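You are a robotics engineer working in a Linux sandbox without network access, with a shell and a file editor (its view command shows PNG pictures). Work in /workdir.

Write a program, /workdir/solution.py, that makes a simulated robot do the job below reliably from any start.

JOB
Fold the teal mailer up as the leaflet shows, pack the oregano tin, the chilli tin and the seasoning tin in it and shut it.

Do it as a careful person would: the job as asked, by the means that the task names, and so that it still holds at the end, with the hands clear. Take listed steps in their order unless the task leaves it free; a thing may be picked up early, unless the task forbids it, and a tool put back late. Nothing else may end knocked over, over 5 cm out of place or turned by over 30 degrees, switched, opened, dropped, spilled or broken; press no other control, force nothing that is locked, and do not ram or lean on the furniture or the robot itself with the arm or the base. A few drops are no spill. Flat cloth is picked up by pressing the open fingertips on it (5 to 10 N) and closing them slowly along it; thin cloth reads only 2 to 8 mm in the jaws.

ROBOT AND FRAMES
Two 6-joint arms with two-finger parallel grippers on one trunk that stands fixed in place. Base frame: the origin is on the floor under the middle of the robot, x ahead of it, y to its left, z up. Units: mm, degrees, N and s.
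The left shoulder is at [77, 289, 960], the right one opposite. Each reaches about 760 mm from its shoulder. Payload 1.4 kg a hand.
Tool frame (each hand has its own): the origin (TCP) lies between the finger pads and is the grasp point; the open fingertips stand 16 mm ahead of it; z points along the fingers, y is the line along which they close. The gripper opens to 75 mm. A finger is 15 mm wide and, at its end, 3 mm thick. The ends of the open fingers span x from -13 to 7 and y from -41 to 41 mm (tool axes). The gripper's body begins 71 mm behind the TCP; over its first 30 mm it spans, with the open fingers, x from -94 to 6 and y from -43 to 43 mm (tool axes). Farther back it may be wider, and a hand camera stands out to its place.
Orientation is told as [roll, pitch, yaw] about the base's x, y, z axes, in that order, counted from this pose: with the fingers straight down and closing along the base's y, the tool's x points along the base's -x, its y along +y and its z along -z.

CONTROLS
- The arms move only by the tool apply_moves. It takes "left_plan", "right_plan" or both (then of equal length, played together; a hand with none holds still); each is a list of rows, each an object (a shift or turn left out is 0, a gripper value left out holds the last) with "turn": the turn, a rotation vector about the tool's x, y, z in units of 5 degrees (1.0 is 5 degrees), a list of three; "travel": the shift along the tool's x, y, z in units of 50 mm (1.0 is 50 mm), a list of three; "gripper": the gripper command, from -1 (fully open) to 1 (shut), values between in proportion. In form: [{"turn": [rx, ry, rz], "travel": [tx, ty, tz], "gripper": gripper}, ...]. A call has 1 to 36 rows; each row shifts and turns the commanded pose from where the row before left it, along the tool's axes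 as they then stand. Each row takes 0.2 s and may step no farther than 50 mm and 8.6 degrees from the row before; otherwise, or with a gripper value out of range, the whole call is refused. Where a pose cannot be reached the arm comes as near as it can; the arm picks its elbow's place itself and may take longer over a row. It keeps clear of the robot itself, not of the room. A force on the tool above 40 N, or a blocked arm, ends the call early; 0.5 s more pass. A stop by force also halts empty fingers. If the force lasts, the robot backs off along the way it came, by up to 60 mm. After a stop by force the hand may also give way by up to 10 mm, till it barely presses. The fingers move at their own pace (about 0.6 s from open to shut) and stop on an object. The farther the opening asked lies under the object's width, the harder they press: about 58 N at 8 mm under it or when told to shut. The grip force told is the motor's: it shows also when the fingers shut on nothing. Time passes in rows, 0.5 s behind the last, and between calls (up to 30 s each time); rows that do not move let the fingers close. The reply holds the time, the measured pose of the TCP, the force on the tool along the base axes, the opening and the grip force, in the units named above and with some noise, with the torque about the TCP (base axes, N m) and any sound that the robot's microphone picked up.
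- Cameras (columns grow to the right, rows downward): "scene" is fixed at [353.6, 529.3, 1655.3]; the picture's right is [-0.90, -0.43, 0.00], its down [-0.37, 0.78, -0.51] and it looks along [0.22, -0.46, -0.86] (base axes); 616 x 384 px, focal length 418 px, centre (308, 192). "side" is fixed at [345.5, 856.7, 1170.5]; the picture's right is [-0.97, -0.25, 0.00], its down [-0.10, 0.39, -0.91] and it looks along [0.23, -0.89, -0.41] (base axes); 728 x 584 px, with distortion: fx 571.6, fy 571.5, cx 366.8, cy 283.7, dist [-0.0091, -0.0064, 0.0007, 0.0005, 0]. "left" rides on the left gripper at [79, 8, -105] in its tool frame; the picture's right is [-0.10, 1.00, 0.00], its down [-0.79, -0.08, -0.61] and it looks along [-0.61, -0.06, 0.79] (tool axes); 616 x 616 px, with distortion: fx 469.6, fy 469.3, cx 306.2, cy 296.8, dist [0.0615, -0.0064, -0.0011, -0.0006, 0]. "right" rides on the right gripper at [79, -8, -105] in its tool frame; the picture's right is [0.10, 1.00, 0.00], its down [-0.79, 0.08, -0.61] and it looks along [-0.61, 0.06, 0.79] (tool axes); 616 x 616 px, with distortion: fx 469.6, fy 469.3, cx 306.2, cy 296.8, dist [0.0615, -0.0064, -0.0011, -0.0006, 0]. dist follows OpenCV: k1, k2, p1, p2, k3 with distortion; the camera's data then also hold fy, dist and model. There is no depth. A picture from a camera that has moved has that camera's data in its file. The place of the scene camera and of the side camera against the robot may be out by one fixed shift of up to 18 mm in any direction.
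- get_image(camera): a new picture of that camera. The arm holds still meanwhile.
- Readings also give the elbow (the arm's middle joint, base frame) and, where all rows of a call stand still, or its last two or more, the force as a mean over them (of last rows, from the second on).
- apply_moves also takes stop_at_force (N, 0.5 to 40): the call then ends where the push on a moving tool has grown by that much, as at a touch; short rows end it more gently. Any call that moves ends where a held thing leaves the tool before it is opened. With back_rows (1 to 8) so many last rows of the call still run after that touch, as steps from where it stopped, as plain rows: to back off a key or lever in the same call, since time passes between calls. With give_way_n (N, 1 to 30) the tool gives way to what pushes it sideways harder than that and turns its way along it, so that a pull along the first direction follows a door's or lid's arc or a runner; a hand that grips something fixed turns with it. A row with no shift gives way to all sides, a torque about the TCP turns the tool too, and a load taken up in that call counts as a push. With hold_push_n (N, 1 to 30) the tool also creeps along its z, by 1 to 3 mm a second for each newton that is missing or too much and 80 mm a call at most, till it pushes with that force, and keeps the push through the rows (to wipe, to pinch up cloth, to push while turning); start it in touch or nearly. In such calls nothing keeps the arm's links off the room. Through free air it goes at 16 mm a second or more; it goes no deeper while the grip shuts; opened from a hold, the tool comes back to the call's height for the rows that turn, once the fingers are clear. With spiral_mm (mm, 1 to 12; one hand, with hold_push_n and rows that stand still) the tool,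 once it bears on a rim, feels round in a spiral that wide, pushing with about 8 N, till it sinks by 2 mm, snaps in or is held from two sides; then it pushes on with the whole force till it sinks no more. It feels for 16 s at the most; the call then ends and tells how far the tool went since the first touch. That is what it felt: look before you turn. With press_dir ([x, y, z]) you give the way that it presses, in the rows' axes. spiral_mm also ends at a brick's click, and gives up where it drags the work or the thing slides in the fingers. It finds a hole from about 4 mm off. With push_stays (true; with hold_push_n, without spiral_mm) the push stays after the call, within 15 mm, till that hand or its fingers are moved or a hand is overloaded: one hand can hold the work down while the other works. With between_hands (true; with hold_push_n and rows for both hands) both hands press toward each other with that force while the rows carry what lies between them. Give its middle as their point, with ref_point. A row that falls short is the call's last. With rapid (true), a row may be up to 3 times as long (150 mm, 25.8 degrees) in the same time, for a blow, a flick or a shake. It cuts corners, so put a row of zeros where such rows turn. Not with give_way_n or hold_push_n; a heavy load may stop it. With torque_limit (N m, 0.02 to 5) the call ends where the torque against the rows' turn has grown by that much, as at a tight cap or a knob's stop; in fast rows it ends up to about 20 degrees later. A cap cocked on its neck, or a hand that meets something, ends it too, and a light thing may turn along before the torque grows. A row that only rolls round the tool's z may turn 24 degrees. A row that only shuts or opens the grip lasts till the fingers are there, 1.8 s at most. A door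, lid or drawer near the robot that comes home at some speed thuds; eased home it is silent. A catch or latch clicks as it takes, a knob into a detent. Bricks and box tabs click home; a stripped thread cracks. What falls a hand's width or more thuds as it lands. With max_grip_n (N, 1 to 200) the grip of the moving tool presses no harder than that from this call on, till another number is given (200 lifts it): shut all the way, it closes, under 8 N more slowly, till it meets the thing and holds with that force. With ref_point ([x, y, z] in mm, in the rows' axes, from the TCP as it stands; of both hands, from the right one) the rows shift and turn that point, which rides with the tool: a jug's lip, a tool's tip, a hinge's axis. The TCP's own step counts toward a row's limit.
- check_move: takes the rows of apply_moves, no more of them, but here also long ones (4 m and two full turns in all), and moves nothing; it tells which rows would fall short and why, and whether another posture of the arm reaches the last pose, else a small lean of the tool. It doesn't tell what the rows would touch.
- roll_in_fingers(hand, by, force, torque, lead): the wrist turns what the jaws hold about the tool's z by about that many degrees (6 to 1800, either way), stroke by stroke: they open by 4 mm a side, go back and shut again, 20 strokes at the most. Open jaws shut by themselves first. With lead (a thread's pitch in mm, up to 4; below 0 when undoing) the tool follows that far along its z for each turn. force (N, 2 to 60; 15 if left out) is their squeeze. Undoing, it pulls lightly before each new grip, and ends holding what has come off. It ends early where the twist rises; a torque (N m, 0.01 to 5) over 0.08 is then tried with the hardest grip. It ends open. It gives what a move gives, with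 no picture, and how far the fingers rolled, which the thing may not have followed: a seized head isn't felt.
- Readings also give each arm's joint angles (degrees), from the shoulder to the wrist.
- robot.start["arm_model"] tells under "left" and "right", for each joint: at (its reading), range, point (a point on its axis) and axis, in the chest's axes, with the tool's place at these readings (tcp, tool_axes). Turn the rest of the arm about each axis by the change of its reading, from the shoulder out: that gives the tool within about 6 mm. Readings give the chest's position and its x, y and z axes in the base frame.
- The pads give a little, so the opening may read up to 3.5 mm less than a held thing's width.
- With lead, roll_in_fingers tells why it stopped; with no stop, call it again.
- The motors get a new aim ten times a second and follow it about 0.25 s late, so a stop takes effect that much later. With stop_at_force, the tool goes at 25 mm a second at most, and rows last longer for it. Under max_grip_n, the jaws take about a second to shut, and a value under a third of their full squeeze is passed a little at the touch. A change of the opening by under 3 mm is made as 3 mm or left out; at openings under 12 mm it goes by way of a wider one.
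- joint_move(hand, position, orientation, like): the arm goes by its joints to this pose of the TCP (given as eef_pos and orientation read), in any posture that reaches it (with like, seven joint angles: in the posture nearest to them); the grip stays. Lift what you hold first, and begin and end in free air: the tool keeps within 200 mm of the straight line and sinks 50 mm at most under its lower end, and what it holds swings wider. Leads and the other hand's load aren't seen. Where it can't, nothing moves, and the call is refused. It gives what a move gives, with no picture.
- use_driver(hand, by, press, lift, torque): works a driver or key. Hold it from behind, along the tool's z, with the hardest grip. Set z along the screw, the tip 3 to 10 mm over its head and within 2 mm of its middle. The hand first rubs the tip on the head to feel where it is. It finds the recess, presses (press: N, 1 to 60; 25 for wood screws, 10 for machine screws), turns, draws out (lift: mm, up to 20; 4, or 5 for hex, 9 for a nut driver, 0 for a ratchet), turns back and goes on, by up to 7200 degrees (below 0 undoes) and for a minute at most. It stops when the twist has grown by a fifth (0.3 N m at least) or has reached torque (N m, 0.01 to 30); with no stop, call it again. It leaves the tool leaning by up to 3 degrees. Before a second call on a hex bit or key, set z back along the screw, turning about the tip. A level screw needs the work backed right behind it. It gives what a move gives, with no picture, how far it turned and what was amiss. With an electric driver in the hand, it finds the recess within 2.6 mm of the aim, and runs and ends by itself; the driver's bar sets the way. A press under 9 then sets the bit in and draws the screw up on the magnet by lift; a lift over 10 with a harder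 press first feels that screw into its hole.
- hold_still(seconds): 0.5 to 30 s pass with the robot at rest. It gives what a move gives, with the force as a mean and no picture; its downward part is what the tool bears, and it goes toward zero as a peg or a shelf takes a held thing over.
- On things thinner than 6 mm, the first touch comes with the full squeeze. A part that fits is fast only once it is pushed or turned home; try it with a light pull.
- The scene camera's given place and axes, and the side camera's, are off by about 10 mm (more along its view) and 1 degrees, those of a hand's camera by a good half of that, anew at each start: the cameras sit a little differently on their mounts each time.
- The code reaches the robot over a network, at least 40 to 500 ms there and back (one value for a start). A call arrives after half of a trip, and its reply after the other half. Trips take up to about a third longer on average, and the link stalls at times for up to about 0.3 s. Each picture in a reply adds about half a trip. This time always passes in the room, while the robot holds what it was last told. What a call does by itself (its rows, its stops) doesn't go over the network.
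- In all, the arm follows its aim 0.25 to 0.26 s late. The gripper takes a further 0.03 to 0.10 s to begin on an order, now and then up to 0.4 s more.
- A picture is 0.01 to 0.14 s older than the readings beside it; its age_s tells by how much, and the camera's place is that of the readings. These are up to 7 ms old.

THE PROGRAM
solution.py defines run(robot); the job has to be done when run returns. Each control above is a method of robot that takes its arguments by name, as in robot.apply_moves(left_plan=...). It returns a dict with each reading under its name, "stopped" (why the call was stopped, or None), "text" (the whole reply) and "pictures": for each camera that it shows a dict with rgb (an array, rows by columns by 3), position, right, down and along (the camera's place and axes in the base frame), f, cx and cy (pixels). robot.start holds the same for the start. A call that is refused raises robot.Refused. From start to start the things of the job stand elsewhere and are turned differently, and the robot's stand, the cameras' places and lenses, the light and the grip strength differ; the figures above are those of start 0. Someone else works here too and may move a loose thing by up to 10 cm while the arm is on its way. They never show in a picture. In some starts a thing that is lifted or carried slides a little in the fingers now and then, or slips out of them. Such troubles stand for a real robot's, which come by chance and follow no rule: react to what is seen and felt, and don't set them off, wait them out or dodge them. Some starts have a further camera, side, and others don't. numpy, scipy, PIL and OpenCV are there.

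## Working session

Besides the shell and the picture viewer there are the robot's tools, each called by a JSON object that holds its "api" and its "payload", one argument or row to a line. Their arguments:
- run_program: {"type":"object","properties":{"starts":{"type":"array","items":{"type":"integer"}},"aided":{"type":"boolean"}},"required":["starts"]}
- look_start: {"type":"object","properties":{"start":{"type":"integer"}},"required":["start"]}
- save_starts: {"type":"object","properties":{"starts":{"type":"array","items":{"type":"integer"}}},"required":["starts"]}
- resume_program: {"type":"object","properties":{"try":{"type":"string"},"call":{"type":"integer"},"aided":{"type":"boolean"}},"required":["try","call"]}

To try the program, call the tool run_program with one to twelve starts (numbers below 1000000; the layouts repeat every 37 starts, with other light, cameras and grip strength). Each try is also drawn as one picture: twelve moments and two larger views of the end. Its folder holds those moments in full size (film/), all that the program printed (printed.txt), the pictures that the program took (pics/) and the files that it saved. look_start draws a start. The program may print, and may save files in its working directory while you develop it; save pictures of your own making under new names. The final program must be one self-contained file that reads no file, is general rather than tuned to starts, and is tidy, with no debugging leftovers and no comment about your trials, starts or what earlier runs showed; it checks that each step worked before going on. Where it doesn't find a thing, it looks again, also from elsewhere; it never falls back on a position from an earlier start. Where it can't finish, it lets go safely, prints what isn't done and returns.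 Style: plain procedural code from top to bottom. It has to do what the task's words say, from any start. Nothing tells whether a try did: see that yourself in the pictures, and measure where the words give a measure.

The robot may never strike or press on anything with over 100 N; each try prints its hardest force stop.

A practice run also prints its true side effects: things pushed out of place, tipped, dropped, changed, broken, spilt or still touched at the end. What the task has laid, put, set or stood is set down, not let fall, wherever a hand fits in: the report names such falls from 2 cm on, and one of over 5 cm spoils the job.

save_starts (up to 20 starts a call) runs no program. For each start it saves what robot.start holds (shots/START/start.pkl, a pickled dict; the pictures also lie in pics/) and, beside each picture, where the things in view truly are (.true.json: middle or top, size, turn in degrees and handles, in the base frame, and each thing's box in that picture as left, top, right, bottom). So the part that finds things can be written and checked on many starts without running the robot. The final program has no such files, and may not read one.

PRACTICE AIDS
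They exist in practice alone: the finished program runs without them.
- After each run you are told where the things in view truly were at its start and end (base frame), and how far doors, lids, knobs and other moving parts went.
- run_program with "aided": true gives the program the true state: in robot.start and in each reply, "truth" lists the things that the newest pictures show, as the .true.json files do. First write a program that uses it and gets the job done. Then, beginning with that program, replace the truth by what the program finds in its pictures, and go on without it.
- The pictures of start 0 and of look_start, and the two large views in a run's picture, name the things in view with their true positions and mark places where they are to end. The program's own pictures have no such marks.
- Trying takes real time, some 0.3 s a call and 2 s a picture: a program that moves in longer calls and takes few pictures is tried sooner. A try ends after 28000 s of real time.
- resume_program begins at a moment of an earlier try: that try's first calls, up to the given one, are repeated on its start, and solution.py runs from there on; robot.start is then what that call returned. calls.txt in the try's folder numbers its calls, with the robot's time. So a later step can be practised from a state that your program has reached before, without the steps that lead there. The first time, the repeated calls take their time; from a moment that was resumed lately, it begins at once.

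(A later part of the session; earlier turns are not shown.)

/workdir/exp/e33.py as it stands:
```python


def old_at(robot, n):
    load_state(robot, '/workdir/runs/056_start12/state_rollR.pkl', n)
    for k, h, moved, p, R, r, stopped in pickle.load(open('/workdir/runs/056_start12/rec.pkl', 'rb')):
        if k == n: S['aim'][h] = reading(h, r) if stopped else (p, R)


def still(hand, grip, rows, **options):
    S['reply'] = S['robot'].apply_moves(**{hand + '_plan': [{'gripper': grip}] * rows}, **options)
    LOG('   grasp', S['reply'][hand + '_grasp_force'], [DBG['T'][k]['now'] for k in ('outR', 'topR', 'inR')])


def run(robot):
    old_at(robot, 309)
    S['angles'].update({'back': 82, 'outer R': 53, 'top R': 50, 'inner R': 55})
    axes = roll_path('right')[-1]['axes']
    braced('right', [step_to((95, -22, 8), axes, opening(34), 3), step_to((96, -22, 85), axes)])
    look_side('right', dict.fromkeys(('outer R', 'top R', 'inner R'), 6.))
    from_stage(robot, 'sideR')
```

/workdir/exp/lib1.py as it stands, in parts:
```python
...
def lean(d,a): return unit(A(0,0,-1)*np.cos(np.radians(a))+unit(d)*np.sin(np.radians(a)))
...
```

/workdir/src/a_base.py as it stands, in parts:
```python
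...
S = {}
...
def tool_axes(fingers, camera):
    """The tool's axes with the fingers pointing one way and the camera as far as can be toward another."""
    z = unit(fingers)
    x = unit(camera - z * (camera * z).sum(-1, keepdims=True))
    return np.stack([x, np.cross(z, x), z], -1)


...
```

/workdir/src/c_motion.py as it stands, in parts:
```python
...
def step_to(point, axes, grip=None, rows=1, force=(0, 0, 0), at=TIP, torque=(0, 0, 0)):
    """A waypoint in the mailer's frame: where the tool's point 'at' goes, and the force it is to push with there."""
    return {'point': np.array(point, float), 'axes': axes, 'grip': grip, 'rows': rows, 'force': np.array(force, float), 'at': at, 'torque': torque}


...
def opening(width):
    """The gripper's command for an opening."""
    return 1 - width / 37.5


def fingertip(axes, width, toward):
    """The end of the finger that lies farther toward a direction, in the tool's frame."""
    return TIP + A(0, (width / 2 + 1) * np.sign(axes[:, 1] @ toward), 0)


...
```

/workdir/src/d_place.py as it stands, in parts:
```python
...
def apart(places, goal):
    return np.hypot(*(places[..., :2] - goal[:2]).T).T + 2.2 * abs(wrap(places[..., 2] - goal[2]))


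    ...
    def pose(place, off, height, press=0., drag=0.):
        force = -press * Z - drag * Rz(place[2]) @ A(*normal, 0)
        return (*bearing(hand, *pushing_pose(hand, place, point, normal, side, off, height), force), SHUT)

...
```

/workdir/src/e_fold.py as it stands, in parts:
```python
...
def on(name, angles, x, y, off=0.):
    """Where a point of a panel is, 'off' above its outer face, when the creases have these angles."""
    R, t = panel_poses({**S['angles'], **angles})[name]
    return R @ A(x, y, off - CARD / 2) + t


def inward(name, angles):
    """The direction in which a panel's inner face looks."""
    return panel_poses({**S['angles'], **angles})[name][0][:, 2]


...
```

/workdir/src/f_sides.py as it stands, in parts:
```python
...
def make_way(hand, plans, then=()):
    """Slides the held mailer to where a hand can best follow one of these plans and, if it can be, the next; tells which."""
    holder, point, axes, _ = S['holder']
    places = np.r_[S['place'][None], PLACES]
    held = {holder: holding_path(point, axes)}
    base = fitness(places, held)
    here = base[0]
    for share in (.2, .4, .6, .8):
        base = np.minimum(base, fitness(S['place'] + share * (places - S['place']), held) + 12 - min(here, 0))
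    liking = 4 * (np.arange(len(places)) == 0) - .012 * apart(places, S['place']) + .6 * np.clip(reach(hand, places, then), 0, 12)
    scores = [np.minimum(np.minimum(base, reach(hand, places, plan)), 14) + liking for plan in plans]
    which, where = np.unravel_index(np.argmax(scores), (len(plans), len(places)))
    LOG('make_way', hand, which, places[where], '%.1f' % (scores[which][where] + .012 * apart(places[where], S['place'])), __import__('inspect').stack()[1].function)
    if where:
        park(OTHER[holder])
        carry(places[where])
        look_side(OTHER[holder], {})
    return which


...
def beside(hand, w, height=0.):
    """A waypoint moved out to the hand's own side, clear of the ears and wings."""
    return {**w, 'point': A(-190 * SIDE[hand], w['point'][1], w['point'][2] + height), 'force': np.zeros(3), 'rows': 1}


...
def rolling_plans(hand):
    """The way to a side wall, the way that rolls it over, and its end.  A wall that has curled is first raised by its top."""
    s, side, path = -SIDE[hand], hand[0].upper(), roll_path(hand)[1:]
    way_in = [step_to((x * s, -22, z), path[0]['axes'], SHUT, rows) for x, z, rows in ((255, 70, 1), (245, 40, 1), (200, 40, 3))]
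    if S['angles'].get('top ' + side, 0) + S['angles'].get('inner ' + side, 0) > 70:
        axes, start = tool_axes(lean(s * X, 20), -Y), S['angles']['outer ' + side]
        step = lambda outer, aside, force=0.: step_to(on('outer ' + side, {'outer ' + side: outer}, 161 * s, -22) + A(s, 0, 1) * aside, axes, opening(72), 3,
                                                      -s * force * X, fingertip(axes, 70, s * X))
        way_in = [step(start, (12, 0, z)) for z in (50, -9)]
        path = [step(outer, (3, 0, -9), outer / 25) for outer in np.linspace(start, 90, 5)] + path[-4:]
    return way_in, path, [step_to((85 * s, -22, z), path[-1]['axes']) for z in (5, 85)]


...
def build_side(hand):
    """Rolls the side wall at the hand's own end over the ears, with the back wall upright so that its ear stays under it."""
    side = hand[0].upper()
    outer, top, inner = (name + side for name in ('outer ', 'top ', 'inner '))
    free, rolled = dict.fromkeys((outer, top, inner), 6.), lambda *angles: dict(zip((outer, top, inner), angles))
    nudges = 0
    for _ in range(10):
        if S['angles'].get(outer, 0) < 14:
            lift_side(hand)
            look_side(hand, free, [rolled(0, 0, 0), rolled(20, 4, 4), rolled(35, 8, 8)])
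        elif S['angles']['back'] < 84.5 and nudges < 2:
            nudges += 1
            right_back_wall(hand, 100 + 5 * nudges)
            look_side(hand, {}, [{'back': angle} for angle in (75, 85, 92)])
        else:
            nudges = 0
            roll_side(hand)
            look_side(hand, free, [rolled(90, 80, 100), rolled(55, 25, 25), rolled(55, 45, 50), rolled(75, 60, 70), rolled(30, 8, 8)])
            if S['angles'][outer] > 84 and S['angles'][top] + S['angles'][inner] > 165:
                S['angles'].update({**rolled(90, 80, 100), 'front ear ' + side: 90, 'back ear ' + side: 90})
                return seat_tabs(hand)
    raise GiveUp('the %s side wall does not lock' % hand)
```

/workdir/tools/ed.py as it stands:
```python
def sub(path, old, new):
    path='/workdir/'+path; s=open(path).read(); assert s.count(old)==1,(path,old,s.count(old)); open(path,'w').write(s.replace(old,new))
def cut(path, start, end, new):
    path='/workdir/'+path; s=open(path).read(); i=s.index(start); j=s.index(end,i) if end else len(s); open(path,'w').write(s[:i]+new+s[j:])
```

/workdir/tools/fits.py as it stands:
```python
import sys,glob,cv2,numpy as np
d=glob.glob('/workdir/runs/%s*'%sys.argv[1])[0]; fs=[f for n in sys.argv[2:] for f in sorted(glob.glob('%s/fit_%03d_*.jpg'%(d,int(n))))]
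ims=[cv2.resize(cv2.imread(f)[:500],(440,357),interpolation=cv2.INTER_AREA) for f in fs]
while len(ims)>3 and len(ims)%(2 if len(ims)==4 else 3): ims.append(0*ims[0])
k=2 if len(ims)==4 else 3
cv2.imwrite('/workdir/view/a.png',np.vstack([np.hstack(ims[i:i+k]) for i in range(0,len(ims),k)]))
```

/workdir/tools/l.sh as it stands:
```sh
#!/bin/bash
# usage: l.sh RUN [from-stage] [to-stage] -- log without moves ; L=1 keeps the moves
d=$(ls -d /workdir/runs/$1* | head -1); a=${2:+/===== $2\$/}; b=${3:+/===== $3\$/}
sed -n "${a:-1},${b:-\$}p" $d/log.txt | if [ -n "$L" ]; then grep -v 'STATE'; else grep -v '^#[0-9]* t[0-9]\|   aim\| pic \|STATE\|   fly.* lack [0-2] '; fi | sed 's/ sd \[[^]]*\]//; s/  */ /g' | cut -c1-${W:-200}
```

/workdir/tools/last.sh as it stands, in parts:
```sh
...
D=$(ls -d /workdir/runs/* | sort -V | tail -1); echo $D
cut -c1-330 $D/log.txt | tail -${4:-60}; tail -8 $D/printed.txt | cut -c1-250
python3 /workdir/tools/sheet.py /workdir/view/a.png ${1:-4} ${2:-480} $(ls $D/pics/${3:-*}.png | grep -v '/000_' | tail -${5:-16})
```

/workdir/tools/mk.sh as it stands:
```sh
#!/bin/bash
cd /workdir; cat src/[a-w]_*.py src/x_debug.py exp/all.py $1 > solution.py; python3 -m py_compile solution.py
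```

{"api": "resume_program", "payload": {
  "try": "056_start12",
  "call": 309,
  "aided": true
}}

```text
start 12: the program ran to its end; ended at 1176 s after 151 calls; force stops 1, the hardest at 62 N; side effects: gift front is still touched; picture: runs/060_start12/film.png
truly, at the start (base frame, mm): teal mailer middle [379.0, 58.0, 741.0], turned -66.0 degrees; oregano tin middle [316.0, -319.0, 753.0], turned -66.0 degrees; teal mailer inside top [383.0, 60.0, 743.0], turned -66.0 degrees; chilli tin middle [390.0, -296.0, 753.0], turned -83.0 degrees; seasoning tin middle [465.0, -273.0, 753.0], turned -69.0 degrees; teal mailer front wall middle [297.0, 21.0, 741.0], turned to 0.0 degrees (shut 90.0, open 0.0); teal mailer left front ear middle [248.0, 132.0, 741.0], turned to -0.0 degrees (shut 90.0, open 0.0); teal mailer left outer wall middle [326.0, 177.0, 741.0], turned to -0.0 degrees (shut 90.0, open 0.0); teal mailer right front ear middle [348.0, -89.0, 741.0], turned to -0.0 degrees (shut 90.0, open 0.0); teal mailer left wall top middle [312.0, 209.0, 741.0], turned to 0.0 degrees (shut 90.0, open 0.0); narrow packing tray middle [390.0, -296.0, 745.0], turned -73.0 degrees; teal mailer right outer wall middle [433.0, -60.0, 741.0], turned to -0.0 degrees (shut 90.0, open 0.0); teal mailer back wall middle [462.0, 96.0, 741.0], turned to -0.0 degrees (shut 90.0, open 0.0); teal mailer left inner wall middle [297.0, 240.0, 741.0], turned to 0.0 degrees (shut 90.0, open 0.0); teal mailer left back ear middle [411.0, 206.0, 741.0], turned to 0.0 degrees (shut 90.0, open 0.0); teal mailer right wall top middle [447.0, -92.0, 741.0], turned to 0.0 degrees (shut 90.0, open 0.0)
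truly, at the end (base frame, mm): teal mailer middle [420.0, -4.0, 742.0], turned -103.0 degrees; oregano tin middle [315.0, -319.0, 753.0], turned -66.0 degrees; teal mailer inside top [424.0, -5.0, 743.0], turned -103.0 degrees; chilli tin middle [390.0, -297.0, 753.0], turned -83.0 degrees; seasoning tin middle [464.0, -274.0, 753.0], turned -69.0 degrees; teal mailer left front ear middle [384.0, 128.0, 772.0], turned to -10.7 degrees (shut 90.0, open 0.0); teal mailer front wall middle [362.0, 9.0, 773.0], turned to 90.2 degrees (shut 90.0, open 0.0); teal mailer left outer wall middle [448.0, 123.0, 742.0], turned to 0.4 degrees (shut 90.0, open 0.0); teal mailer left wall top middle [456.0, 157.0, 742.0], turned to -0.0 degrees (shut 90.0, open 0.0); teal mailer right lid wing middle [468.0, -128.0, 862.0], turned to 1.4 degrees (shut 90.0, open 0.0); teal mailer left back ear middle [512.0, 99.0, 771.0], turned to -13.2 degrees (shut 90.0, open 0.0); teal mailer back wall middle [480.0, -17.0, 773.0], turned to 85.2 degrees (shut 90.0, open 0.0); teal mailer left inner wall middle [463.0, 191.0, 742.0], turned to -0.0 degrees (shut 90.0, open 0.0); teal mailer left lid wing middle [517.0, 88.0, 861.0], turned to -0.0 degrees (shut 90.0, open 0.0); teal mailer right front ear middle [368.0, -84.0, 772.0], turned to 101.2 degrees (shut 90.0, open 0.0); teal mailer lid middle [493.0, -20.0, 861.0], turned to -5.9 degrees (shut 90.0, open 0.0)
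truly, parts that move: teal mailer front wall turns from 90 (shut) to 0 (open) degrees: 0 at the start, 0 to 90.3 on the way, 90.2 at the end; teal mailer left front ear turns from 90 (shut) to 0 (open) degrees: -0 at the start, -10.8 to -0 on the way, -10.7 at the end; teal mailer left outer wall turns from 90 (shut) to 0 (open) degrees: -0 at the start, -0 to 0.5 on the way, 0.4 at the end; teal mailer right front ear turns from 90 (shut) to 0 (open) degrees: -0 at the start, -0 to 133.7 on the way, 101.2 at the end; teal mailer left wall top turns from 90 (shut) to 0 (open) degrees: 0 at the start, 0 to 0 on the way, -0 at the end; teal mailer right outer wall turns from 90 (shut) to 0 (open) degrees: -0 at the start, -0 to 90 on the way, 12 at the end; teal mailer back wall turns from 90 (shut) to 0 (open) degrees: -0 at the start, -0 to 92.1 on the way, 85.2 at the end; teal mailer left inner wall turns from 90 (shut) to 0 (open) degrees: 0 at the start, 0 to 0 on the way, -0 at the end
FAILED sideR GiveUp('the mailer does not look as it should') | M[420  -4 742] y-103 t0 back=85 beL=-13 beR~96 feL=-11 feR=101 front=90 inR~62 lid=-6 outR~12 topR~119
```

```bash
cd /workdir; W=230 tools/l.sh 060
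```

```text
#314 look 216/309 m384 [0.2 0.2 0. ] back=81(0.5) lid=-18(0.9) outer R=50(0.7) top R=50(4.3) inner R=55(4.6) | M[451 101 742] y-103 t0 back=83 beL=-13 beR~86 feL=-11 feR=87 front=90 inR=61 outR~52 topR~52
===== sideR
make_way right 0 [ 395. 15. -102.] 21.2 right_back_wall
#322 look 222/343 m241 [-3.4 1.5 0.4] back=75(0.5) lid=-16(0.8) | M[423 16 741] y-103 t0 back=78 beL=-13 beR~86 feL=-11 feR=86 front=88 inR=61 lid~-20 outR~52 topR=52
#329 look 180/296 m212 [ 1.1 -2.5 -0.7] back=85(0.6) lid=-14(1.0) | M[422 16 742] y-103 t0 back=86 beL=-13 beR~86 feL=-11 feR~87 front=90 inR=61 lid~-15 outR~52 topR~52
make_way right 0 [ 395. 0. -102.] 21.2 roll_side
#337 look 229/343 m209 [-2.5 2.1 0.4] back=82(0.5) lid=-15(0.8) | M[419 -2 742] y-102 t0 back=84 beL=-13 beR~86 feL=-11 feR~86 front=89 inR=61 lid~-16 outR~52 topR~52
#355 look 194/288 m163 [ 2.9 -1.5 0.1] back=83(0.6) lid=-16(1.2) outer R=51(0.6) top R=47(3.8) inner R=55(4.2) | M[419 -2 742] y-102 t0 back=85 beL=-13 beR~86 feL=-11 feR~87 front=90 inR=54 lid~-16 outR~53 topR~54
make_way right 0 [ 405.2 4. -100.8] 25.2 right_back_wall
#362 look 182/273 m169 [-0.1 -1.6 -0. ] back=85(0.6) lid=-14(0.9) | M[419 -3 742] y-102 t0 back=86 beL=-13 beR~86 feL=-11 feR~87 front=90 inR=54 lid~-15 outR~53 topR~53
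make_way right 0 [ 405. 4.8 -100.7] 23.5 roll_side
#380 look 186/263 m178 [ 0.8 1.5 -0.2] back=83(0.7) lid=-14(1.4) outer R=42(1.0) top R=49(4.4) inner R=58(3.8) | M[420 -2 742] y-102 t0 back=85 beL=-13 beR~89 feL=-11 feR~87 front=90 inR=59 lid~-15 outR~51 topR~53
make_way right 0 [ 406.5 3.9 -100.8] 25.2 right_back_wall
#387 look 198/265 m187 [-1.6 -1.2 0.3] back=84(0.6) lid=-13(1.0) | M[420 -2 742] y-102 t0 back=86 beL=-13 beR~89 feL=-11 feR~87 front=90 inR=59 lid~-15 outR~51 topR~53
make_way right 0 [ 405.6 4.1 -100.7] 25.2 right_back_wall
#394 look 188/274 m204 [-0.9 0.1 -0.1] back=86(0.7) lid=-8(1.1) | M[420 -3 742] y-102 t0 back=87 beL=-13 beR~89 feL=-11 feR~87 front=90 inR=59 lid~-9 outR~51 topR~53
make_way right 0 [ 405.7 4.8 -100.8] 23.4 roll_side
#412 look 199/269 m158 [ 0.6 0.9 -0.1] back=83(0.6) lid=-10(1.1) outer R=42(1.0) top R=49(4.4) inner R=59(3.8) | M[420 -3 742] y-102 t0 back=84 beL=-13 beR~89 feL=-11 feR~87 front=90 inR=59 lid~-9 outR~50 topR~53
make_way right 0 [ 406.2 3.9 -100.9] 25.2 right_back_wall
#419 look 188/260 m181 [-0.7 -0.5 0.1] back=85(0.6) lid=-7(1.0) | M[420 -3 742] y-102 t0 back=87 beL=-13 beR~89 feL=-11 feR~87 front=90 inR=59 lid~-9 outR~50 topR~53
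make_way right 0 [ 406. 4.5 -100.8] 23.4 roll_side
#444 look 165/316 m253 [ 1.5 0.6 -0.1] back=78(0.6) lid=-10(1.1) outer R=26(1.6) top R=43(4.7) inner R=56(3.8) | M[420 -3 742] y-103 t0 back=79 beL=-13 beR~94 feL=-11 feR=101 front=90 inR~62 lid~-13 outR~12 topR~119
#446 look 187/330 m225 [ 0.9 -0.2 -0.2] back=78(0.7) lid=-10(1.1) outer R=29(1.2) top R=37(5.1) inner R=47(5.8) | M[420 -3 742] y-103 t0 back=79 beL=-13 beR~94 feL=-11 feR=101 front=90 inR~62 lid=-13 outR~12 topR~119
make_way right 0 [ 405.5 3.4 -101.1] 25.2 right_back_wall
#453 look 145/326 m238 [0.3 0.3 0.4] back=85(0.6) lid=-5(0.8) | M[420 -4 742] y-103 t0 back=86 beL=-13 beR~96 feL=-11 feR~101 front=90 inR~62 lid=-6 outR~12 topR~119
#455 look 205/385 m348 [ 0.4 -0. 0. ] back=85(0.6) lid=-5(0.9) | M[420 -4 742] y-103 t0 back=86 beL=-13 beR~96 feL=-11 feR=101 front=90 inR~62 lid=-6 outR~12 topR~119
#457 look 247/463 m324 [-1.2 0.7 -0.3] back=84(0.5) lid=-5(0.9) | M[420 -4 742] y-103 t0 back=85 beL=-13 beR~96 feL=-11 feR=101 front=90 inR~62 lid=-6 outR~12 topR~119
#459 look 151/313 m218 [-0.8 0.4 -0.4] back=84(0.7) lid=-4(1.0) | M[420 -4 742] y-103 t0 back=85 beL=-13 beR~96 feL=-11 feR=101 front=90 inR~62 lid=-6 outR~12 topR~119
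FAILED sideR GiveUp('the mailer does not look as it should')
```

```bash
cd /workdir && cat > tools/m.sh <<'E'
#!/bin/bash
# usage: m.sh RUN from to [regex of truth names to keep] -- moves between two call numbers
d=$(ls -d /workdir/runs/$1* | head -1)
python3 - "$d" "$2" "$3" "${4:-.}" <<'P'
import sys,re
d,a,b,keep=sys.argv[1:]; n=0
for l in open(d+'/log.txt'):
    m=re.match(r'#(\d+)',l); n=int(m[1]) if m else n
    if int(a)<=n<=int(b):
        l=re.sub(r' sd \[[^]]*\]','',l.rstrip()); head,_,tail=l.partition('|')
        tail=re.sub(r'\w+[=~]-?\d+ ?',lambda m:m[0] if re.search(keep,m[0]) else '',tail); tail=re.sub(r'the commanded pose.*|\(the readings.*','',tail)
        if not re.search(keep,'M['): tail=re.sub(r'M\[.*?\] y-?\d+ t\d+ ','',tail)
        print(re.sub(r'\[ ','[',re.sub(r' +',' ',re.sub(r' t\d+ (?=[LR]\[)',' ',head)+tail)).replace('. ',' ').replace('.]',']')[:220])
P
E
chmod +x tools/m.sh; tools/m.sh 060 339 351 'back|R'; grep -n 'force' runs/060*/log.txt | cut -c1-120
```

```text
#339 R[117.4 -20.1 89.4] F[-1 -1 0] w72.1 back~84 beR=86 feR=86 inR=61 outR=50 topR=52
#340 L[-61.1 -58.9 40 ] F[2 -3 15] w2.7 R[96.6 -18.5 66.3] F[-6 4 15] w72.1 back=90 beR=128 feR=88 inR=76 outR=71 topR=42
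#341 L[-58.8 -59.2 40.3] F[-1 2 17] w2.7 R[92.9 -19 65.4] F[3 -2 15] w71.6 back=92 beR=132 feR=88 inR=76 outR=72 topR=42
 aim [142.3 -22 39.9] f 2.0 lag -15.4 [15.4 -2 -32.9]
#342 L[-59.4 -59.2 40.1] F[0 1 15] w2.7 R[91.9 -19.1 66.6] F[3 -1 13] w71.6 back=92 beR=132 feR=88 inR=75 outR=73 topR=42
 aim [133.6 -22 46.2] f 1.5 lag -7.3 [7.3 -1.7 -29.6]
#343 L[-60.3 -59.1 39.7] F[0 -3 16] w2.7 R[91 -19.2 67.9] F[9 -3 12] w71.3 back=92 beR=132 feR=88 inR=75 outR=73 topR=42
 aim [123.9 -22 51 ] f 1.0 lag 2.1 [-2.1 -1.1 -28.6]
#344 L[-59.5 -59.1 40.2] F[-0 1 16] w2.7 R[88.6 -19.5 69 ] F[0 4 12] w71.3 back=92 beR=132 feR=88 inR=75 outR=73 topR=42
 aim [113.5 -22 54 ] f 1.8 lag 9.1 [-9.1 -1.2 -26.2]
#345 L[-58.2 -59.5 40.4] F[-1 -0 16] w2.7 R[87.3 -19.2 69.9] F[11 -3 11] w71.0 back=92 beR=132 feR=88 inR=75 outR=73 topR=42
 aim [102.8 -22 55.2] f 3.1 lag 16.7 [-16.7 -3.3 -26.7]
#346 L[-59.5 -59 39.9] F[-1 -2 15] w2.7 R[82.8 -29.9 65 ] F[3 -2 22] w49.4 back=91 beR=101 feR=88 inR=32 outR=68 topR=80
 aim [54.8 -22 47 ] f 3.8 lag 21.5 [-2.2 9.1 -21.7]
#347 L[-59.9 -58.9 39.9] F[1 -0 13] w2.7 R[85.8 -30.4 62.2] F[6 -4 23] w41.3 back=91 beR=99 feR=88 inR=29 outR=69 topR=82
 aim [61.5 -22 36.6] f 4.2 lag 27.0 [-2.4 10 -27.2]
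#348 L[-60 -58.8 39.9] F[1 0 14] w2.7 R[89.6 -30.1 60.7] F[4 -4 23] w32.7 back=91 beR=97 feR=88 inR=27 outR=69 topR=84
 aim [70.2 -22 28.9] f 4.3 lag 31.6 [-2.1 9.9 -32.1]
#349 L[-59.5 -58.9 40 ] F[-1 0 17] w2.7 R[94.2 -29.2 59.9] F[3 -2 26] w24.0 back~91 beR=96 feR=88 inR=26 outR=69 topR=84
 aim [79.7 -22 24 ] f 4.3 lag 33.0 [-1.5 8.7 -35 ]
#350 L[-60.8 -58.4 39.9] F[1 -0 15] w2.7 R[90.6 -29.8 59.6] F[4 -2 28] w37.8 back=91 beR=91 feR=88 inR=40 outR=67 topR=74
#351 L[-60.7 -58.6 40 ] F[-1 -0 17] w2.7 R[94.3 -23.5 80.5] F[-0 -0 -4] w34.0 back~91 beR=86 feR=87 inR=54 outR=53 topR=54
75:#370 t952 L[-60.1 -55.4  43.5] F[-1.  1.  0.] w2.7 R[ 71.4 -21.9  54.5] F[-0.  1.  1.] w71.8 | M[420  -3 742] y-102 t
```

```bash
cd /workdir && cat > /tmp/p.py <<'E'
exec(open('/workdir/tools/ed.py').read())
f = 'src/f_sides.py'
cut(f, "        axes, start = tool_axes(lean(s * X, 20), -Y)", "    return way_in, path, [step_to((85", '''        name, axes = 'outer ' + side, tool_axes(lean(-s * X, 40), -Y)
        path = [step_to(on(name, {name: angle}, 146 * s, -22, -1), axes, opening(70), 2, angle / 22 * inward(name, {name: angle}), fingertip(axes, 68, s * X))
                for angle in np.linspace(S['angles'][name], 90, 5)] + path[-6:]
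        way_in = [beside(hand, path[0], 40), beside(hand, path[0])]
''')
sub(f, "A wall that has curled is first raised by its top.", "A wall that has curled is raised from behind.")
sub(f, "liking = 4 * (np.arange", "liking = 7 * (np.arange")
sub(f, "S['angles']['back'] < 84.5 and nudges < 2", "S['angles']['back'] < 84 and nudges < 2")
sub(f, "'%.1f' % (scores[which][where] + .012 * apart(places[where], S['place']))", "'%.1f' % (scores[which][where] - liking[where])")
E
python3 /tmp/p.py; tools/mk.sh exp/e33.py
```

```text
(no output)
```

{"api": "resume_program", "payload": {
  "try": "056_start12",
  "call": 309,
  "aided": true
}}

```text
start 12: the program ran to its end; ended at 1949 s after 448 calls; force stops 0; side effects: gift lid is still touched; gift flap is still touched; picture: runs/061_start12/film.png
truly, at the start (base frame, mm): teal mailer middle [379.0, 58.0, 741.0], turned -66.0 degrees; oregano tin middle [316.0, -319.0, 753.0], turned -66.0 degrees; teal mailer inside top [383.0, 60.0, 743.0], turned -66.0 degrees; chilli tin middle [390.0, -296.0, 753.0], turned -83.0 degrees; seasoning tin middle [465.0, -273.0, 753.0], turned -69.0 degrees; teal mailer front wall middle [297.0, 21.0, 741.0], turned to 0.0 degrees (shut 90.0, open 0.0); teal mailer left front ear middle [248.0, 132.0, 741.0], turned to -0.0 degrees (shut 90.0, open 0.0); teal mailer left outer wall middle [326.0, 177.0, 741.0], turned to -0.0 degrees (shut 90.0, open 0.0); teal mailer right front ear middle [348.0, -89.0, 741.0], turned to -0.0 degrees (shut 90.0, open 0.0); teal mailer left wall top middle [312.0, 209.0, 741.0], turned to 0.0 degrees (shut 90.0, open 0.0); narrow packing tray middle [390.0, -296.0, 745.0], turned -73.0 degrees; teal mailer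 right outer wall middle [433.0, -60.0, 741.0], turned to -0.0 degrees (shut 90.0, open 0.0); teal mailer back wall middle [462.0, 96.0, 741.0], turned to -0.0 degrees (shut 90.0, open 0.0); teal mailer left inner wall middle [297.0, 240.0, 741.0], turned to 0.0 degrees (shut 90.0, open 0.0); teal mailer left back ear middle [411.0, 206.0, 741.0], turned to 0.0 degrees (shut 90.0, open 0.0); teal mailer right wall top middle [447.0, -92.0, 741.0], turned to 0.0 degrees (shut 90.0, open 0.0)
truly, at the end (base frame, mm): teal mailer middle [435.0, 122.0, 741.0], turned -84.0 degrees; oregano tin middle [438.0, 172.0, 752.0], turned 80.0 degrees; chilli tin middle [415.0, 116.0, 752.0], turned 17.0 degrees; seasoning tin middle [448.0, 73.0, 752.0], turned 21.0 degrees; teal mailer tuck flap middle [371.0, 116.0, 837.0], turned to 72.3 degrees (shut 90.0, open 0.0); teal mailer lid middle [442.0, 123.0, 831.0], turned to 61.5 degrees (shut 90.0, open 0.0); teal mailer front wall middle [376.0, 116.0, 773.0], turned to 89.7 degrees (shut 90.0, open 0.0); teal mailer right lid wing middle [439.0, 35.0, 810.0], turned to 89.8 degrees (shut 90.0, open 0.0); teal mailer right wall top middle [445.0, 28.0, 805.0], turned to 80.5 degrees (shut 90.0, open 0.0); teal mailer left lid wing middle [422.0, 209.0, 810.0], turned to 89.6 degrees (shut 90.0, open 0.0); teal mailer right front ear middle [412.0, 24.0, 772.0], turned to 89.5 degrees (shut 90.0, open 0.0); teal mailer right inner wall middle [444.0, 31.0, 775.0], turned to 98.8 degrees (shut 90.0, open 0.0); teal mailer left wall top middle [425.0, 217.0, 805.0], turned to 85.3 degrees (shut 90.0, open 0.0); teal mailer right outer wall middle [445.0, 24.0, 773.0], turned to 89.6 degrees (shut 90.0, open 0.0); teal mailer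 back wall middle [493.0, 128.0, 773.0], turned to 91.2 degrees (shut 90.0, open 0.0); teal mailer left inner wall middle [426.0, 213.0, 774.0], turned to 94.0 degrees (shut 90.0, open 0.0)
truly, parts that move: teal mailer front wall turns from 90 (shut) to 0 (open) degrees: 0 at the start, 0 to 90.4 on the way, 89.7 at the end; teal mailer left front ear turns from 90 (shut) to 0 (open) degrees: -0 at the start, -10.8 to 154.3 on the way, 89.5 at the end; teal mailer left outer wall turns from 90 (shut) to 0 (open) degrees: -0 at the start, -0 to 90.4 on the way, 89.6 at the end; teal mailer right front ear turns from 90 (shut) to 0 (open) degrees: -0 at the start, -0 to 90 on the way, 89.5 at the end; teal mailer left wall top turns from 90 (shut) to 0 (open) degrees: 0 at the start, 0 to 99.4 on the way, 85.3 at the end; teal mailer right outer wall turns from 90 (shut) to 0 (open) degrees: -0 at the start, -0 to 90.4 on the way, 89.6 at the end; teal mailer back wall turns from 90 (shut) to 0 (open) degrees: -0 at the start, -0 to 91.2 on the way, 91.2 at the end; teal mailer left inner wall turns from 90 (shut) to 0 (open) degrees: 0 at the start, 0 to 111.7 on the way, 94 at the end
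sideR ok #411 726s
gripR ok #415 44s
earsL ok #469 334s
sideL ok #514 269s
pack ok #581 197s
gripL ok #589 23s
wingR ok #632 333s
gripR2 ok #636 45s
wingL ok #679 319s
tuck ok #696 173s
FAILED shut GiveUp('the mailer does not look as it should') | M[435 122 741] y-84 t0 back=91 beL~90 beR~90 feL=90 feR=90 front=90 inL~94 inR=99 lid=62 outL~90 outR=90 topL=85 topR=80 tuck=72 wL=90 wR=90
```

```bash
cd /workdir; W=230 tools/l.sh 061
```

```text
#314 look 214/310 m379 [0. 0.2 0. ] back=81(0.5) lid=-18(0.9) outer R=50(0.7) top R=50(4.1) inner R=55(4.5) | M[451 101 742] y-103 t0 back=83 beL=-13 beR~86 feL=-11 feR=87 front=90 inR=61 outR~52 topR~52
===== sideR
make_way right 0 [ 436.6 108.4 -101.4] 14.0 right_back_wall
#321 look 169/282 m377 [-0.5 -0.2 -0.1] back=85(0.6) lid=-14(0.9) | M[451 101 742] y-103 t0 back=86 beL=-13 beR~86 feL=-11 feR~87 front=90 inR=61 outR~52 topR~52
make_way right 0 [ 436.5 109.3 -101.5] 11.0 roll_side
#348 look 180/281 m354 [1. 0.6 0.1] back=82(0.5) lid=-18(1.1) outer R=51(0.8) top R=47(4.5) inner R=52(4.7) | M[452 102 742] y-103 t0 back=83 beL=-13 beR~86 feL=-11 feR=87 front=90 inR=63 outR~52 topR~51
make_way right 0 [ 437.1 108.5 -101.3] 14.0 right_back_wall
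#355 look 167/274 m387 [-0.7 -0.9 -0.1] back=85(0.6) lid=-14(0.9) | M[452 102 742] y-103 t0 back=86 beL=-13 beR~86 feL=-11 feR~87 front=90 inR=63 outR~52 topR~51
make_way right 0 [ 436.8 109.7 -101.3] 10.7 roll_side
#382 look 133/200 m354 [0.6 1.3 0.3] back=82(0.5) lid=-18(1.2) outer R=79(0.7) top R=60(6.0) inner R=70(6.0) | M[452 102 742] y-102 t0 back=83 beL=-13 beR~90 feL=-11 feR~90 front=90 inR~102 outR~90 topR=77
make_way right 0 [ 438. 108.7 -100.9] 14.0 right_back_wall
#389 look 113/179 m399 [-0.5 -0.6 -0.1] back=91(0.6) lid=-14(1.0) | M[452 102 742] y-102 t0 back=91 beL=-13 beR~90 feL=-11 feR~90 front=90 inR~102 lid=-15 outR~90 topR~77
make_way right 0 [ 437.6 109.2 -100.8] 10.2 roll_side
#409 look 136/206 m311 [-2.4 1.4 0.8] back=87(0.6) lid=-15(1.2) outer R=92(1.2) top R=80(6.0) inner R=100(6.0) | M[454 103 742] y-101 t0 back=87 beL=-13 beR~90 feL=-11 feR~90 front=90 inR~101 lid~-16 outR~90 topR=78
===== gripR
make_way right 0 [ 439.2 110.3 -100. ] 14.0 grip_wall
===== earsL
make_way left 0 [439.3 110.9 -99.9] 14.0 fold_ear
#434 look 182/206 m201 [ 2.4 0.1 -0.2] back=87(0.5) lid=-16(0.9) front ear L=90(1.0) | M[453 103 741] y-101 t0 back=88 beL~-13 beR=90 feL=90 feR~90 front=90 inR=99 lid=-17 outR=90 topR=81
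make_way left 0 [440. 105. -81.] 14.0 fold_ear
#444 look 195/219 m215 [-1. -2.2 -0.1] back=87(0.6) lid=-16(0.9) | M[454 101 741] y-82 t0 back=88 beL~-13 beR=90 feL=90 feR~90 front=90 inR=99 lid=-17 outR=90 topR=81
#463 look 182/206 m233 [ 4.5 4.3 -2.3] back=85(0.8) lid=-17(1.4) back ear L=70(8.0) | M[459 98 741] y-84 t0 back=88 beL~76 beR=90 feL=90 feR~90 front=90 inR=99 lid=-20 outR=90 topR=81 wL=-4
#465 look 256/286 m225 [0.3 0. 0. ] back=85(0.8) lid=-16(1.4) back ear L=88(8.0) | M[459 98 741] y-84 t0 back=88 beL=76 beR=90 feL=90 feR~90 front=90 inR=99 lid=-20 outR=90 topR=81 wL=-4
#467 look 304/337 m292 [-0. -0.5 -0.1] back=85(0.8) lid=-16(1.4) back ear L=70(8.0) | M[458 98 741] y-84 t0 back=88 beL=76 beR=90 feL=90 feR~90 front=90 inR=99 lid=-20 outR=90 topR=81 wL=-4
#469 look 267/299 m219 [-0.1 0.5 0.4] back=85(0.8) lid=-17(1.5) back ear L=76(1.1) | M[458 98 741] y-84 t0 back=88 beL~76 beR=90 feL=90 feR=90 front=90 inR=99 lid=-20 outR=90 topR=81 wL=-4
===== sideL
make_way left 0 [443.5 105.1 -82.8] 14.0 lift_side
#483 look 211/287 m265 [-0.6 -3.8 1.4] back=85(0.6) lid=-18(1.0) outer L=31(1.1) top L=3(4.2) inner L=4(4.2) | M[451 94 741] y-82 t0 back=87 beL~85 beR=90 feL=90 feR~90 front=90 inR=99 lid=-20 outL~34 outR=90 topR=81 wL=-4
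make_way left 0 [436.7 100. -81.4] 14.0 roll_side
#512 look 169/195 m161 [ 0.8 4.1 -0.3] back=87(0.5) lid=-17(0.9) outer L=89(0.5) top L=80(5.9) inner L=100(6.0) | M[455 92 741] y-83 t0 back=89 beL~90 beR=90 feL~90 feR~90 front=90 inL~97 inR=99 lid=-20 outL~90 outR=90 topL=82 top
===== pack
make_way right 0 [395. 30. -81.] 14.0 pack
#523 look 153/225 m168 [-4. -4.2 0.9] back=88(0.5) lid=-19(0.9) | M[403 32 742] y-80 t0 back=89 beL~90 beR=90 feL~90 feR~90 front=90 inL~94 inR=99 lid=-20 outL~90 outR=90 topL=85 topR=81 wL=-4
#529 look 238/279 m192 [-1.4 0.2 0.1] back=88(0.6) lid=-19(1.1) | M[403 33 741] y-80 t0 back=89 beL=90 beR~90 feL=90 feR~90 front~90 inL=94 inR~98 lid=-20 outL=90 outR~90 topL=85 topR=81 wL=-4
grasp oregano tin [ 309. -312. 757.] [132] [17] 12.0
#531 tin oregano tin [ 310. -314.] 0.55 true [315.0, -319.0, 753.0]
#533 tin oregano tin [ 310. -314.] 0.74 true [315.0, -319.0, 753.0]
#545 tin oregano tin [393. 88.7] 0.83 true [408.0, 81.0, 752.0]
grasp chilli tin [ 383. -287. 757.] [180] [17] 12.0
#547 tin chilli tin [ 384. -289.] 0.83 true [390.0, -297.0, 753.0]
#549 tin chilli tin [ 384. -288.] 0.85 true [390.0, -297.0, 753.0]
#562 tin chilli tin [368. 34.2] 0.83 true [382.0, 27.0, 752.0]
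grasp seasoning tin [ 458. -262. 757.] [186] [17] 12.0
#564 tin seasoning tin [ 458. -264.] 0.74 true [464.0, -274.0, 753.0]
#566 tin seasoning tin [ 458. -264.] 0.76 true [464.0, -274.0, 753.0]
#580 tin seasoning tin [412. -3.7] 0.62 true [425.0, -11.0, 752.0]
===== gripL
#586 look 287/332 m622 [1.9 1.9 2.1] back=87(0.5) lid=-18(0.8) | M[406 31 741] y-78 t0 back=89 beL=90 beR~90 feL=90 feR~90 front~89 inL=94 inR~98 lid=-20 outL=90 outR~90 topL=85 topR~81 wL=-4
#588 look 50/57 m403 [-0.6 -0.9 -0.1] | M[406 31 741] y-78 t0 back=89 beL=90 beR~90 feL=90 feR~90 front=89 inL=94 inR~98 lid=-20 outL=90 outR~90 topL=85 topR=81 wL=-4
===== wingR
#593 look 273/320 m672 [-2.6 -1.1 0.3] back=87(0.7) lid=-17(1.1) wing R=2(1.9) | M[405 32 742] y-78 t0 back=89 beL=90 beR~90 feL=90 feR~90 front=89 inL=95 inR~98 lid=-20 outL=90 outR~90 topL=85 topR~81 wL=-4
make_way right 1 [395. 45. -95.] 14.0 crease_flap
#601 look 150/201 m505 [ 0.6 0.3 -0.2] back=86(0.7) lid=-15(1.1) | M[409 38 742] y-96 t0 back=89 beL=90 beR~90 feL=90 feR~90 front=90 inL=95 inR~98 lid~-20 outL=90 outR~90 topL=85 topR=81 wL=-4
#610 look 244/313 m744 [-0.3 -0.9 0.5] back=87(0.5) lid=-13(0.8) wing R=56(0.5) | M[411 39 741] y-95 t0 back=89 beL=90 beR~90 feL=90 feR~90 front=90 inL=95 inR~98 lid=-16 outL=90 outR~90 topL=85 topR~81 wL=-4 wR=54
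make_way right 0 [395.9 44.6 -94.3] 14.0 fold_wing
 depth 42.2 front 35.7
 depth 43.5 front 26.8
 depth 48.2 front 28.0
#632 look 233/293 m875 [-0.9 0.8 0. ] back=86(0.7) lid=-14(1.0) wing R=91(0.6) | M[411 39 741] y-95 t0 back=90 beL=90 beR~90 feL=90 feR~90 front=90 inL=95 inR~98 lid=-19 outL=90 outR~90 topL=86 topR~81 wL=-4 wR=90
===== gripR2
make_way right 0 [397.3 45.7 -93.7] 10.1 grip_wall
===== wingL
#640 look 207/229 m496 [ 0.1 -0.2 -0.8] back=87(0.7) lid=-16(1.0) wing L=0(2.0) | M[411 39 742] y-95 t0 back=90 beL~90 beR=90 feL=90 feR~90 front=90 inL=94 inR=100 lid=-19 outL~90 outR=90 topL~85 topR=81 wL~-4 wR=90
make_way left 1 [395. 30. -81.] 14.0 crease_flap
#648 look 140/205 m488 [-0.1 -0.6 0.6] back=87(0.8) lid=-16(1.3) | M[402 25 741] y-81 t0 back=90 beL~90 beR=90 feL~90 feR~90 front=90 inL~94 inR=100 lid=-19 outL~90 outR=90 topL=85 topR=81 wL=-4 wR=90
#657 look 203/224 m447 [ 3.7 1.1 -0.5] back=88(0.7) lid=-14(0.9) wing L=56(0.7) | M[401 25 741] y-81 t0 back=89 beL~90 beR=90 feL=90 feR~90 front=90 inL=94 inR=100 lid=-16 outL~90 outR=90 topL~85 topR=81 wL~55 wR=90
make_way left 0 [387.4 31.9 -79.9] 14.0 fold_wing
 depth 40.4 front 35.7
 depth 39.7 front 24.6
 depth 40.7 front 25.2
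#679 look 234/294 m457 [ 0.8 0.5 -0.7] back=88(0.8) lid=-15(1.2) wing L=90(0.7) | M[402 25 741] y-82 t0 back=90 beL~90 beR=90 feL=90 feR~90 front=90 inL=94 inR=100 lid=-18 outL~90 outR=90 topL~85 topR=81 wL~90 wR=90
===== tuck
make_way left 1 [395. 30. -67.] 14.0 crease_flap
#687 look 190/234 m565 [-3.6 -1.1 1.2] back=89(1.0) lid=-18(1.5) | M[402 28 742] y-67 t0 back=90 beL~90 beR=90 feL~90 feR~90 front=90 inL~94 inR=100 lid=-18 outL~90 outR=90 topL=85 topR=81 wL=90 wR=90
#696 look 167/196 m729 [ 2.9 -0.5 0. ] back=90(1.2) lid=-5(1.9) tuck=56(0.9) wing L=89(0.6) | M[402 28 741] y-66 t0 back=90 beL~90 beR=90 feL~90 feR=90 front=90 inL~94 inR=100 lid=-6 outL~90 outR=90 topL~85 topR=81 tuck=56 wL=90 w
===== shut
make_way left 0 [388.4 34. -65.2] 11.6 shut_lid
#703 look 237/273 m694 [-1.1 1.7 0.2] back=90(1.2) lid=-5(1.9) tuck=55(0.8) wing L=89(0.5) wing R=90(1.0) | M[401 28 741] y-66 t0 back~90 beL~90 beR~90 feL=90 feR~90 front=90 inL=94 inR~99 lid=-6 outL=90 outR~90 topL=85 topR=80 tu
 fly right size 110 lack 22 ends [30.2 32.8] ['survey', 'inspect', 'tuck_in']
#715 look 235/278 m323 [-1.4 -3.1 -0. ] lid=33(0.2) tuck=77(0.9) | M[401 28 741] y-66 t0 back=91 beL~90 beR~90 feL~90 feR=90 front=90 inL~94 inR=99 lid=30 outL~90 outR=90 topL=85 topR=80 tuck=78 wL=90 wR=90
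#717 look 30/33 m33 [2.9 0.2 0.2] lid=57(4.8) tuck=103(2.3) | M[402 28 741] y-66 t0 back=91 beL~90 beR~90 feL~90 feR=90 front=90 inL~94 inR=99 lid=44 outL~90 outR=90 topL=85 topR=80 tuck=93 wL=90 wR=90
#719 look 29/31 m24 [0.3 4. 0.5] lid=50(1.0) tuck=115(6.0) | M[407 30 741] y-66 t0 back=91 beL~90 beR~90 feL~90 feR=90 front=90 inL~94 inR=99 lid=47 outL~90 outR=90 topL=85 topR=80 tuck=88 wL=90 wR=90
#721 look 31/35 m25 [0.1 1.6 0.1] lid=67(4.9) tuck=103(2.1) | M[408 31 741] y-66 t0 back=91 beL~90 beR~90 feL~90 feR=90 front=90 inL~94 inR=99 lid=48 outL~90 outR=90 topL=85 topR=80 tuck=87 wL=90 wR=90
tuck tip -56.7 54.8
#730 look 60/351 m507 [-105.8 28.4 -5.2] lid=29(0.5) tuck=75(3.1) | M[409 117 741] y-85 t0 back=91 beL~90 beR=90 feL~90 feR=90 front=90 inL~94 inR=99 lid=26 outL~90 outR=90 topL~85 topR=80 tuck=56 wL=90 wR=90
#732 look 229/305 m322 [-81. 39. -19.4] lid=28(0.3) tuck=56(0.9) | M[409 117 741] y-85 t0 back~91 beL~90 beR~90 feL=90 feR=90 front~90 inL~94 inR=99 lid~26 outL=90 outR=90 topL=85 topR=80 tuck=56 wL=90 wR=90
#744 look 223/267 m540 [-0.1 -0.2 0.3] lid=37(0.2) tuck=61(0.8) | M[410 116 741] y-85 t0 back=91 beL~90 beR~90 feL~90 feR=90 front=90 inL~94 inR=99 lid=34 outL~90 outR=90 topL=85 topR=80 tuck=62 wL=90 wR=90
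#746 look 34/62 m250 [-24. 19.4 0.4] lid=44(5.0) tuck=105(6.0) | M[431 122 741] y-84 t0 back=91 beL~90 beR~90 feL=90 feR=90 front=90 inL~94 inR=99 lid=61 outL~90 outR=90 topL=85 topR=80 tuck=80 wL=90 wR=90
#750 look 90/189 m249 [-0.1 23.1 0.8] lid=46(2.7) tuck=105(6.0) | M[434 122 741] y-84 t0 back=91 beL~90 beR~90 feL=90 feR=90 front=90 inL~94 inR=99 lid=61 outL~90 outR=90 topL=85 topR=80 tuck=75 wL=90 wR=90
#752 look 94/197 m328 [-2.6 24. 0.9] lid=51(0.4) tuck=115(6.0) | M[434 122 741] y-84 t0 back=91 beL~90 beR~90 feL=90 feR=90 front=90 inL~94 inR=99 lid=61 outL~90 outR=90 topL=85 topR=80 tuck=73 wL=90 wR=90
#754 look 105/243 m231 [-4.3 29.1 0.6] lid=51(0.5) tuck=116(4.1) | M[435 122 741] y-84 t0 back=91 beL~90 beR~90 feL=90 feR=90 front=90 inL~94 inR=99 lid=61 outL~90 outR=90 topL=85 topR=80 tuck=73 wL=90 wR=90
#756 look 59/243 m279 [-9.9 10.9 9. ] lid=59(1.4) tuck=114(3.9) | M[435 122 741] y-84 t0 back=91 beL~90 beR~90 feL=90 feR=90 front=90 inL~94 inR=99 lid=62 outL~90 outR=90 topL=85 topR=80 tuck=72 wL=90 wR=90
FAILED shut GiveUp('the mailer does not look as it should')
```

```bash
cd /workdir && tools/m.sh 061 704 727 'lid|tuck|M'; python3 tools/fits.py 061 715 717 719 721 746; head -5 runs/061*/calls.txt | cut -c1-200; uptime; ps aux --sort=-%cpu | head -4 | cut -c1-200
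```

```text
#704 L[20.7 76.4 231.9] F[-9 -6 -5] w72.1 M[401 28 741] y-66 t0 lid=-6 tuck=56 
#705 L[19.7 77.7 205.3] F[-5 -4 -1] w72.1 M[401 28 741] y-66 t0 lid=-5 tuck=60 
 aim [15 42.4 202 ] f 0.5 lag 0.3 [0 0.7 -0.3]
#706 L[20.3 64 199.1] F[10 7 5] w72.1 M[401 28 741] y-66 t0 tuck=64 
 aim [15 22.7 197.7] f 0.8 lag 0.7 [-0.8 -5.3 -0.7]
#707 L[20.2 40.1 184.5] F[9 8 4] w72.1 M[401 28 741] y-66 t0 lid=9 tuck=70 
 aim [15 3.4 189.6] f 1.6 lag -3.0 [-0.8 -1.1 3 ]
#708 L[19 21.7 173 ] F[7 4 3] w72.1 M[401 28 741] y-66 t0 lid=16 tuck=70 
 aim [15 -14.2 178.4] f 1.6 lag -0.9 [0.3 -0.9 0.9]
#709 L[18.8 3.3 156.5] F[-5 -3 -1] w67.2 M[401 28 741] y-66 t0 lid=24 tuck=75 
 aim [15 -29.7 163.5] f 1.6 lag -0.3 [0.6 0.3 0.3]
#710 L[19.1 -11.4 142.6] F[5 3 3] w63.2 M[401 28 741] y-66 t0 lid=30 tuck=78 
 aim [15 -42.6 148.6] f 1.8 lag 2.3 [0.2 -0.3 -2.3]
#711 R[117.6 -77.4 208.8] F[-4 -8 -2] w0.0 M[401 28 741] y-66 t0 lid=30 tuck=78 
 fly right size 110 lack 22 ends [30.2 32.8] ['survey', 'inspect', 'tuck_in']
#713 R[47.9 -124 237.1] F[-0 4 1] w0.0 M[401 28 741] y-66 t0 lid=30 tuck=78 
#714 R[53.6 -53.3 326 ] F[4 -6 -6] w0.0 M[401 28 741] y-66 t0 lid=30 tuck=78 
#715 look 235/278 m323 [-1.4 -3.1 -0 ] lid=33(0.2) tuck=77(0.9) M[401 28 741] y-66 t0 lid=30 tuck=78 
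STATE m call 715
#716 L[18.1 -17.3 125 ] F[2 -1 3] w45.6 M[402 28 741] y-66 t0 lid=44 tuck=93 left hand out of reach, approached as far as the arm can: row 11 (row 11: the arm would meet the other arm; short by 3.0 mm and 2.0 degrees)
#717 look 30/33 m33 [2.9 0.2 0.2] lid=57(4.8) tuck=103(2.3) M[402 28 741] y-66 t0 lid=44 tuck=93 
#718 L[15 -17 125.2] F[-5 -5 1] w39.4 M[405 30 742] y-66 t0 lid=47 tuck=90 left hand out of reach, approached as far as the arm can: row 1 (row 1: the arm would meet the other arm; short by 6.0 mm and 4.0 degrees)
#719 look 29/31 m24 [0.3 4 0.5] lid=50(1.0) tuck=115(6.0) M[407 30 741] y-66 t0 lid=47 tuck=88 
#720 L[14.5 -21.3 125.3] F[1 -1 2] w34.8 M[408 31 741] y-66 t0 lid=48 tuck=87 left hand out of reach, approached as far as the arm can: row 1 (row 1: the arm would meet the other arm; short by 7.0 mm and 5.0 degrees)
#721 look 31/35 m25 [0.1 1.6 0.1] lid=67(4.9) tuck=103(2.1) M[408 31 741] y-66 t0 lid=48 tuck=87 
tuck tip -56.7 54.8
STATE n call 721
#722 L[14.4 -23 125.3] F[1 -2 2] w34.8 M[408 31 741] y-66 t0 lid=48 tuck=87 left hand out of reach, approached as far as the arm can: row 1 (row 1: the arm would meet the other arm; short by 12.0 mm and 5.0 degrees)
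#723 L[14.3 -22.6 125 ] F[0 -1 2] w67.8 M[408 31 741] y-66 t0 lid=47 tuck=73 left hand out of reach, approached as far as the arm can: row 1 (row 1: the arm would meet the other arm; short by 22.0 mm and 1.0 degrees)
#725 L[14.2 -22.5 125 ] F[1 -0 1] w67.8 M[408 31 741] y-66 t0 lid=47 tuck=73 left hand out of reach, approached as far as the arm can: row 1 (row 1: the arm would meet the other arm; short by 14.0 mm and 1.0 degrees)
#726 L[-446.6 111.1 186.9] F[2 -3 -2] w67.8 M[409 117 741] y-85 t0 lid=26 tuck=56 
#727 R[126.8 -116.6 233 ] F[-1 4 2] w0.0 M[409 117 741] y-85 t0 lid=26 tuck=56 
1 0.3 s get_image
2 0.8 s get_image
3 1.3 s get_image
4 5.0 s apply_moves
5 7.3 s apply_moves
 08:29:44 up  2:26,  0 users,  load average: 0.06, 0.11, 0.05
USER       PID %CPU %MEM    VSZ   RSS TTY      STAT START   TIME COMMAND
root      2802  0.3  0.0      0     0 ?        I    07:39   0:11 [kdamond.0]
root         1  0.3  0.3  65144 12880 ?        S<Ll 06:03   0:30 /process_api --firecracker-init --addr 0.0.0.0:2024 --max-ws-buffer-size 32768 --block-local-connections --log-vsock-port 5002 --contro
```

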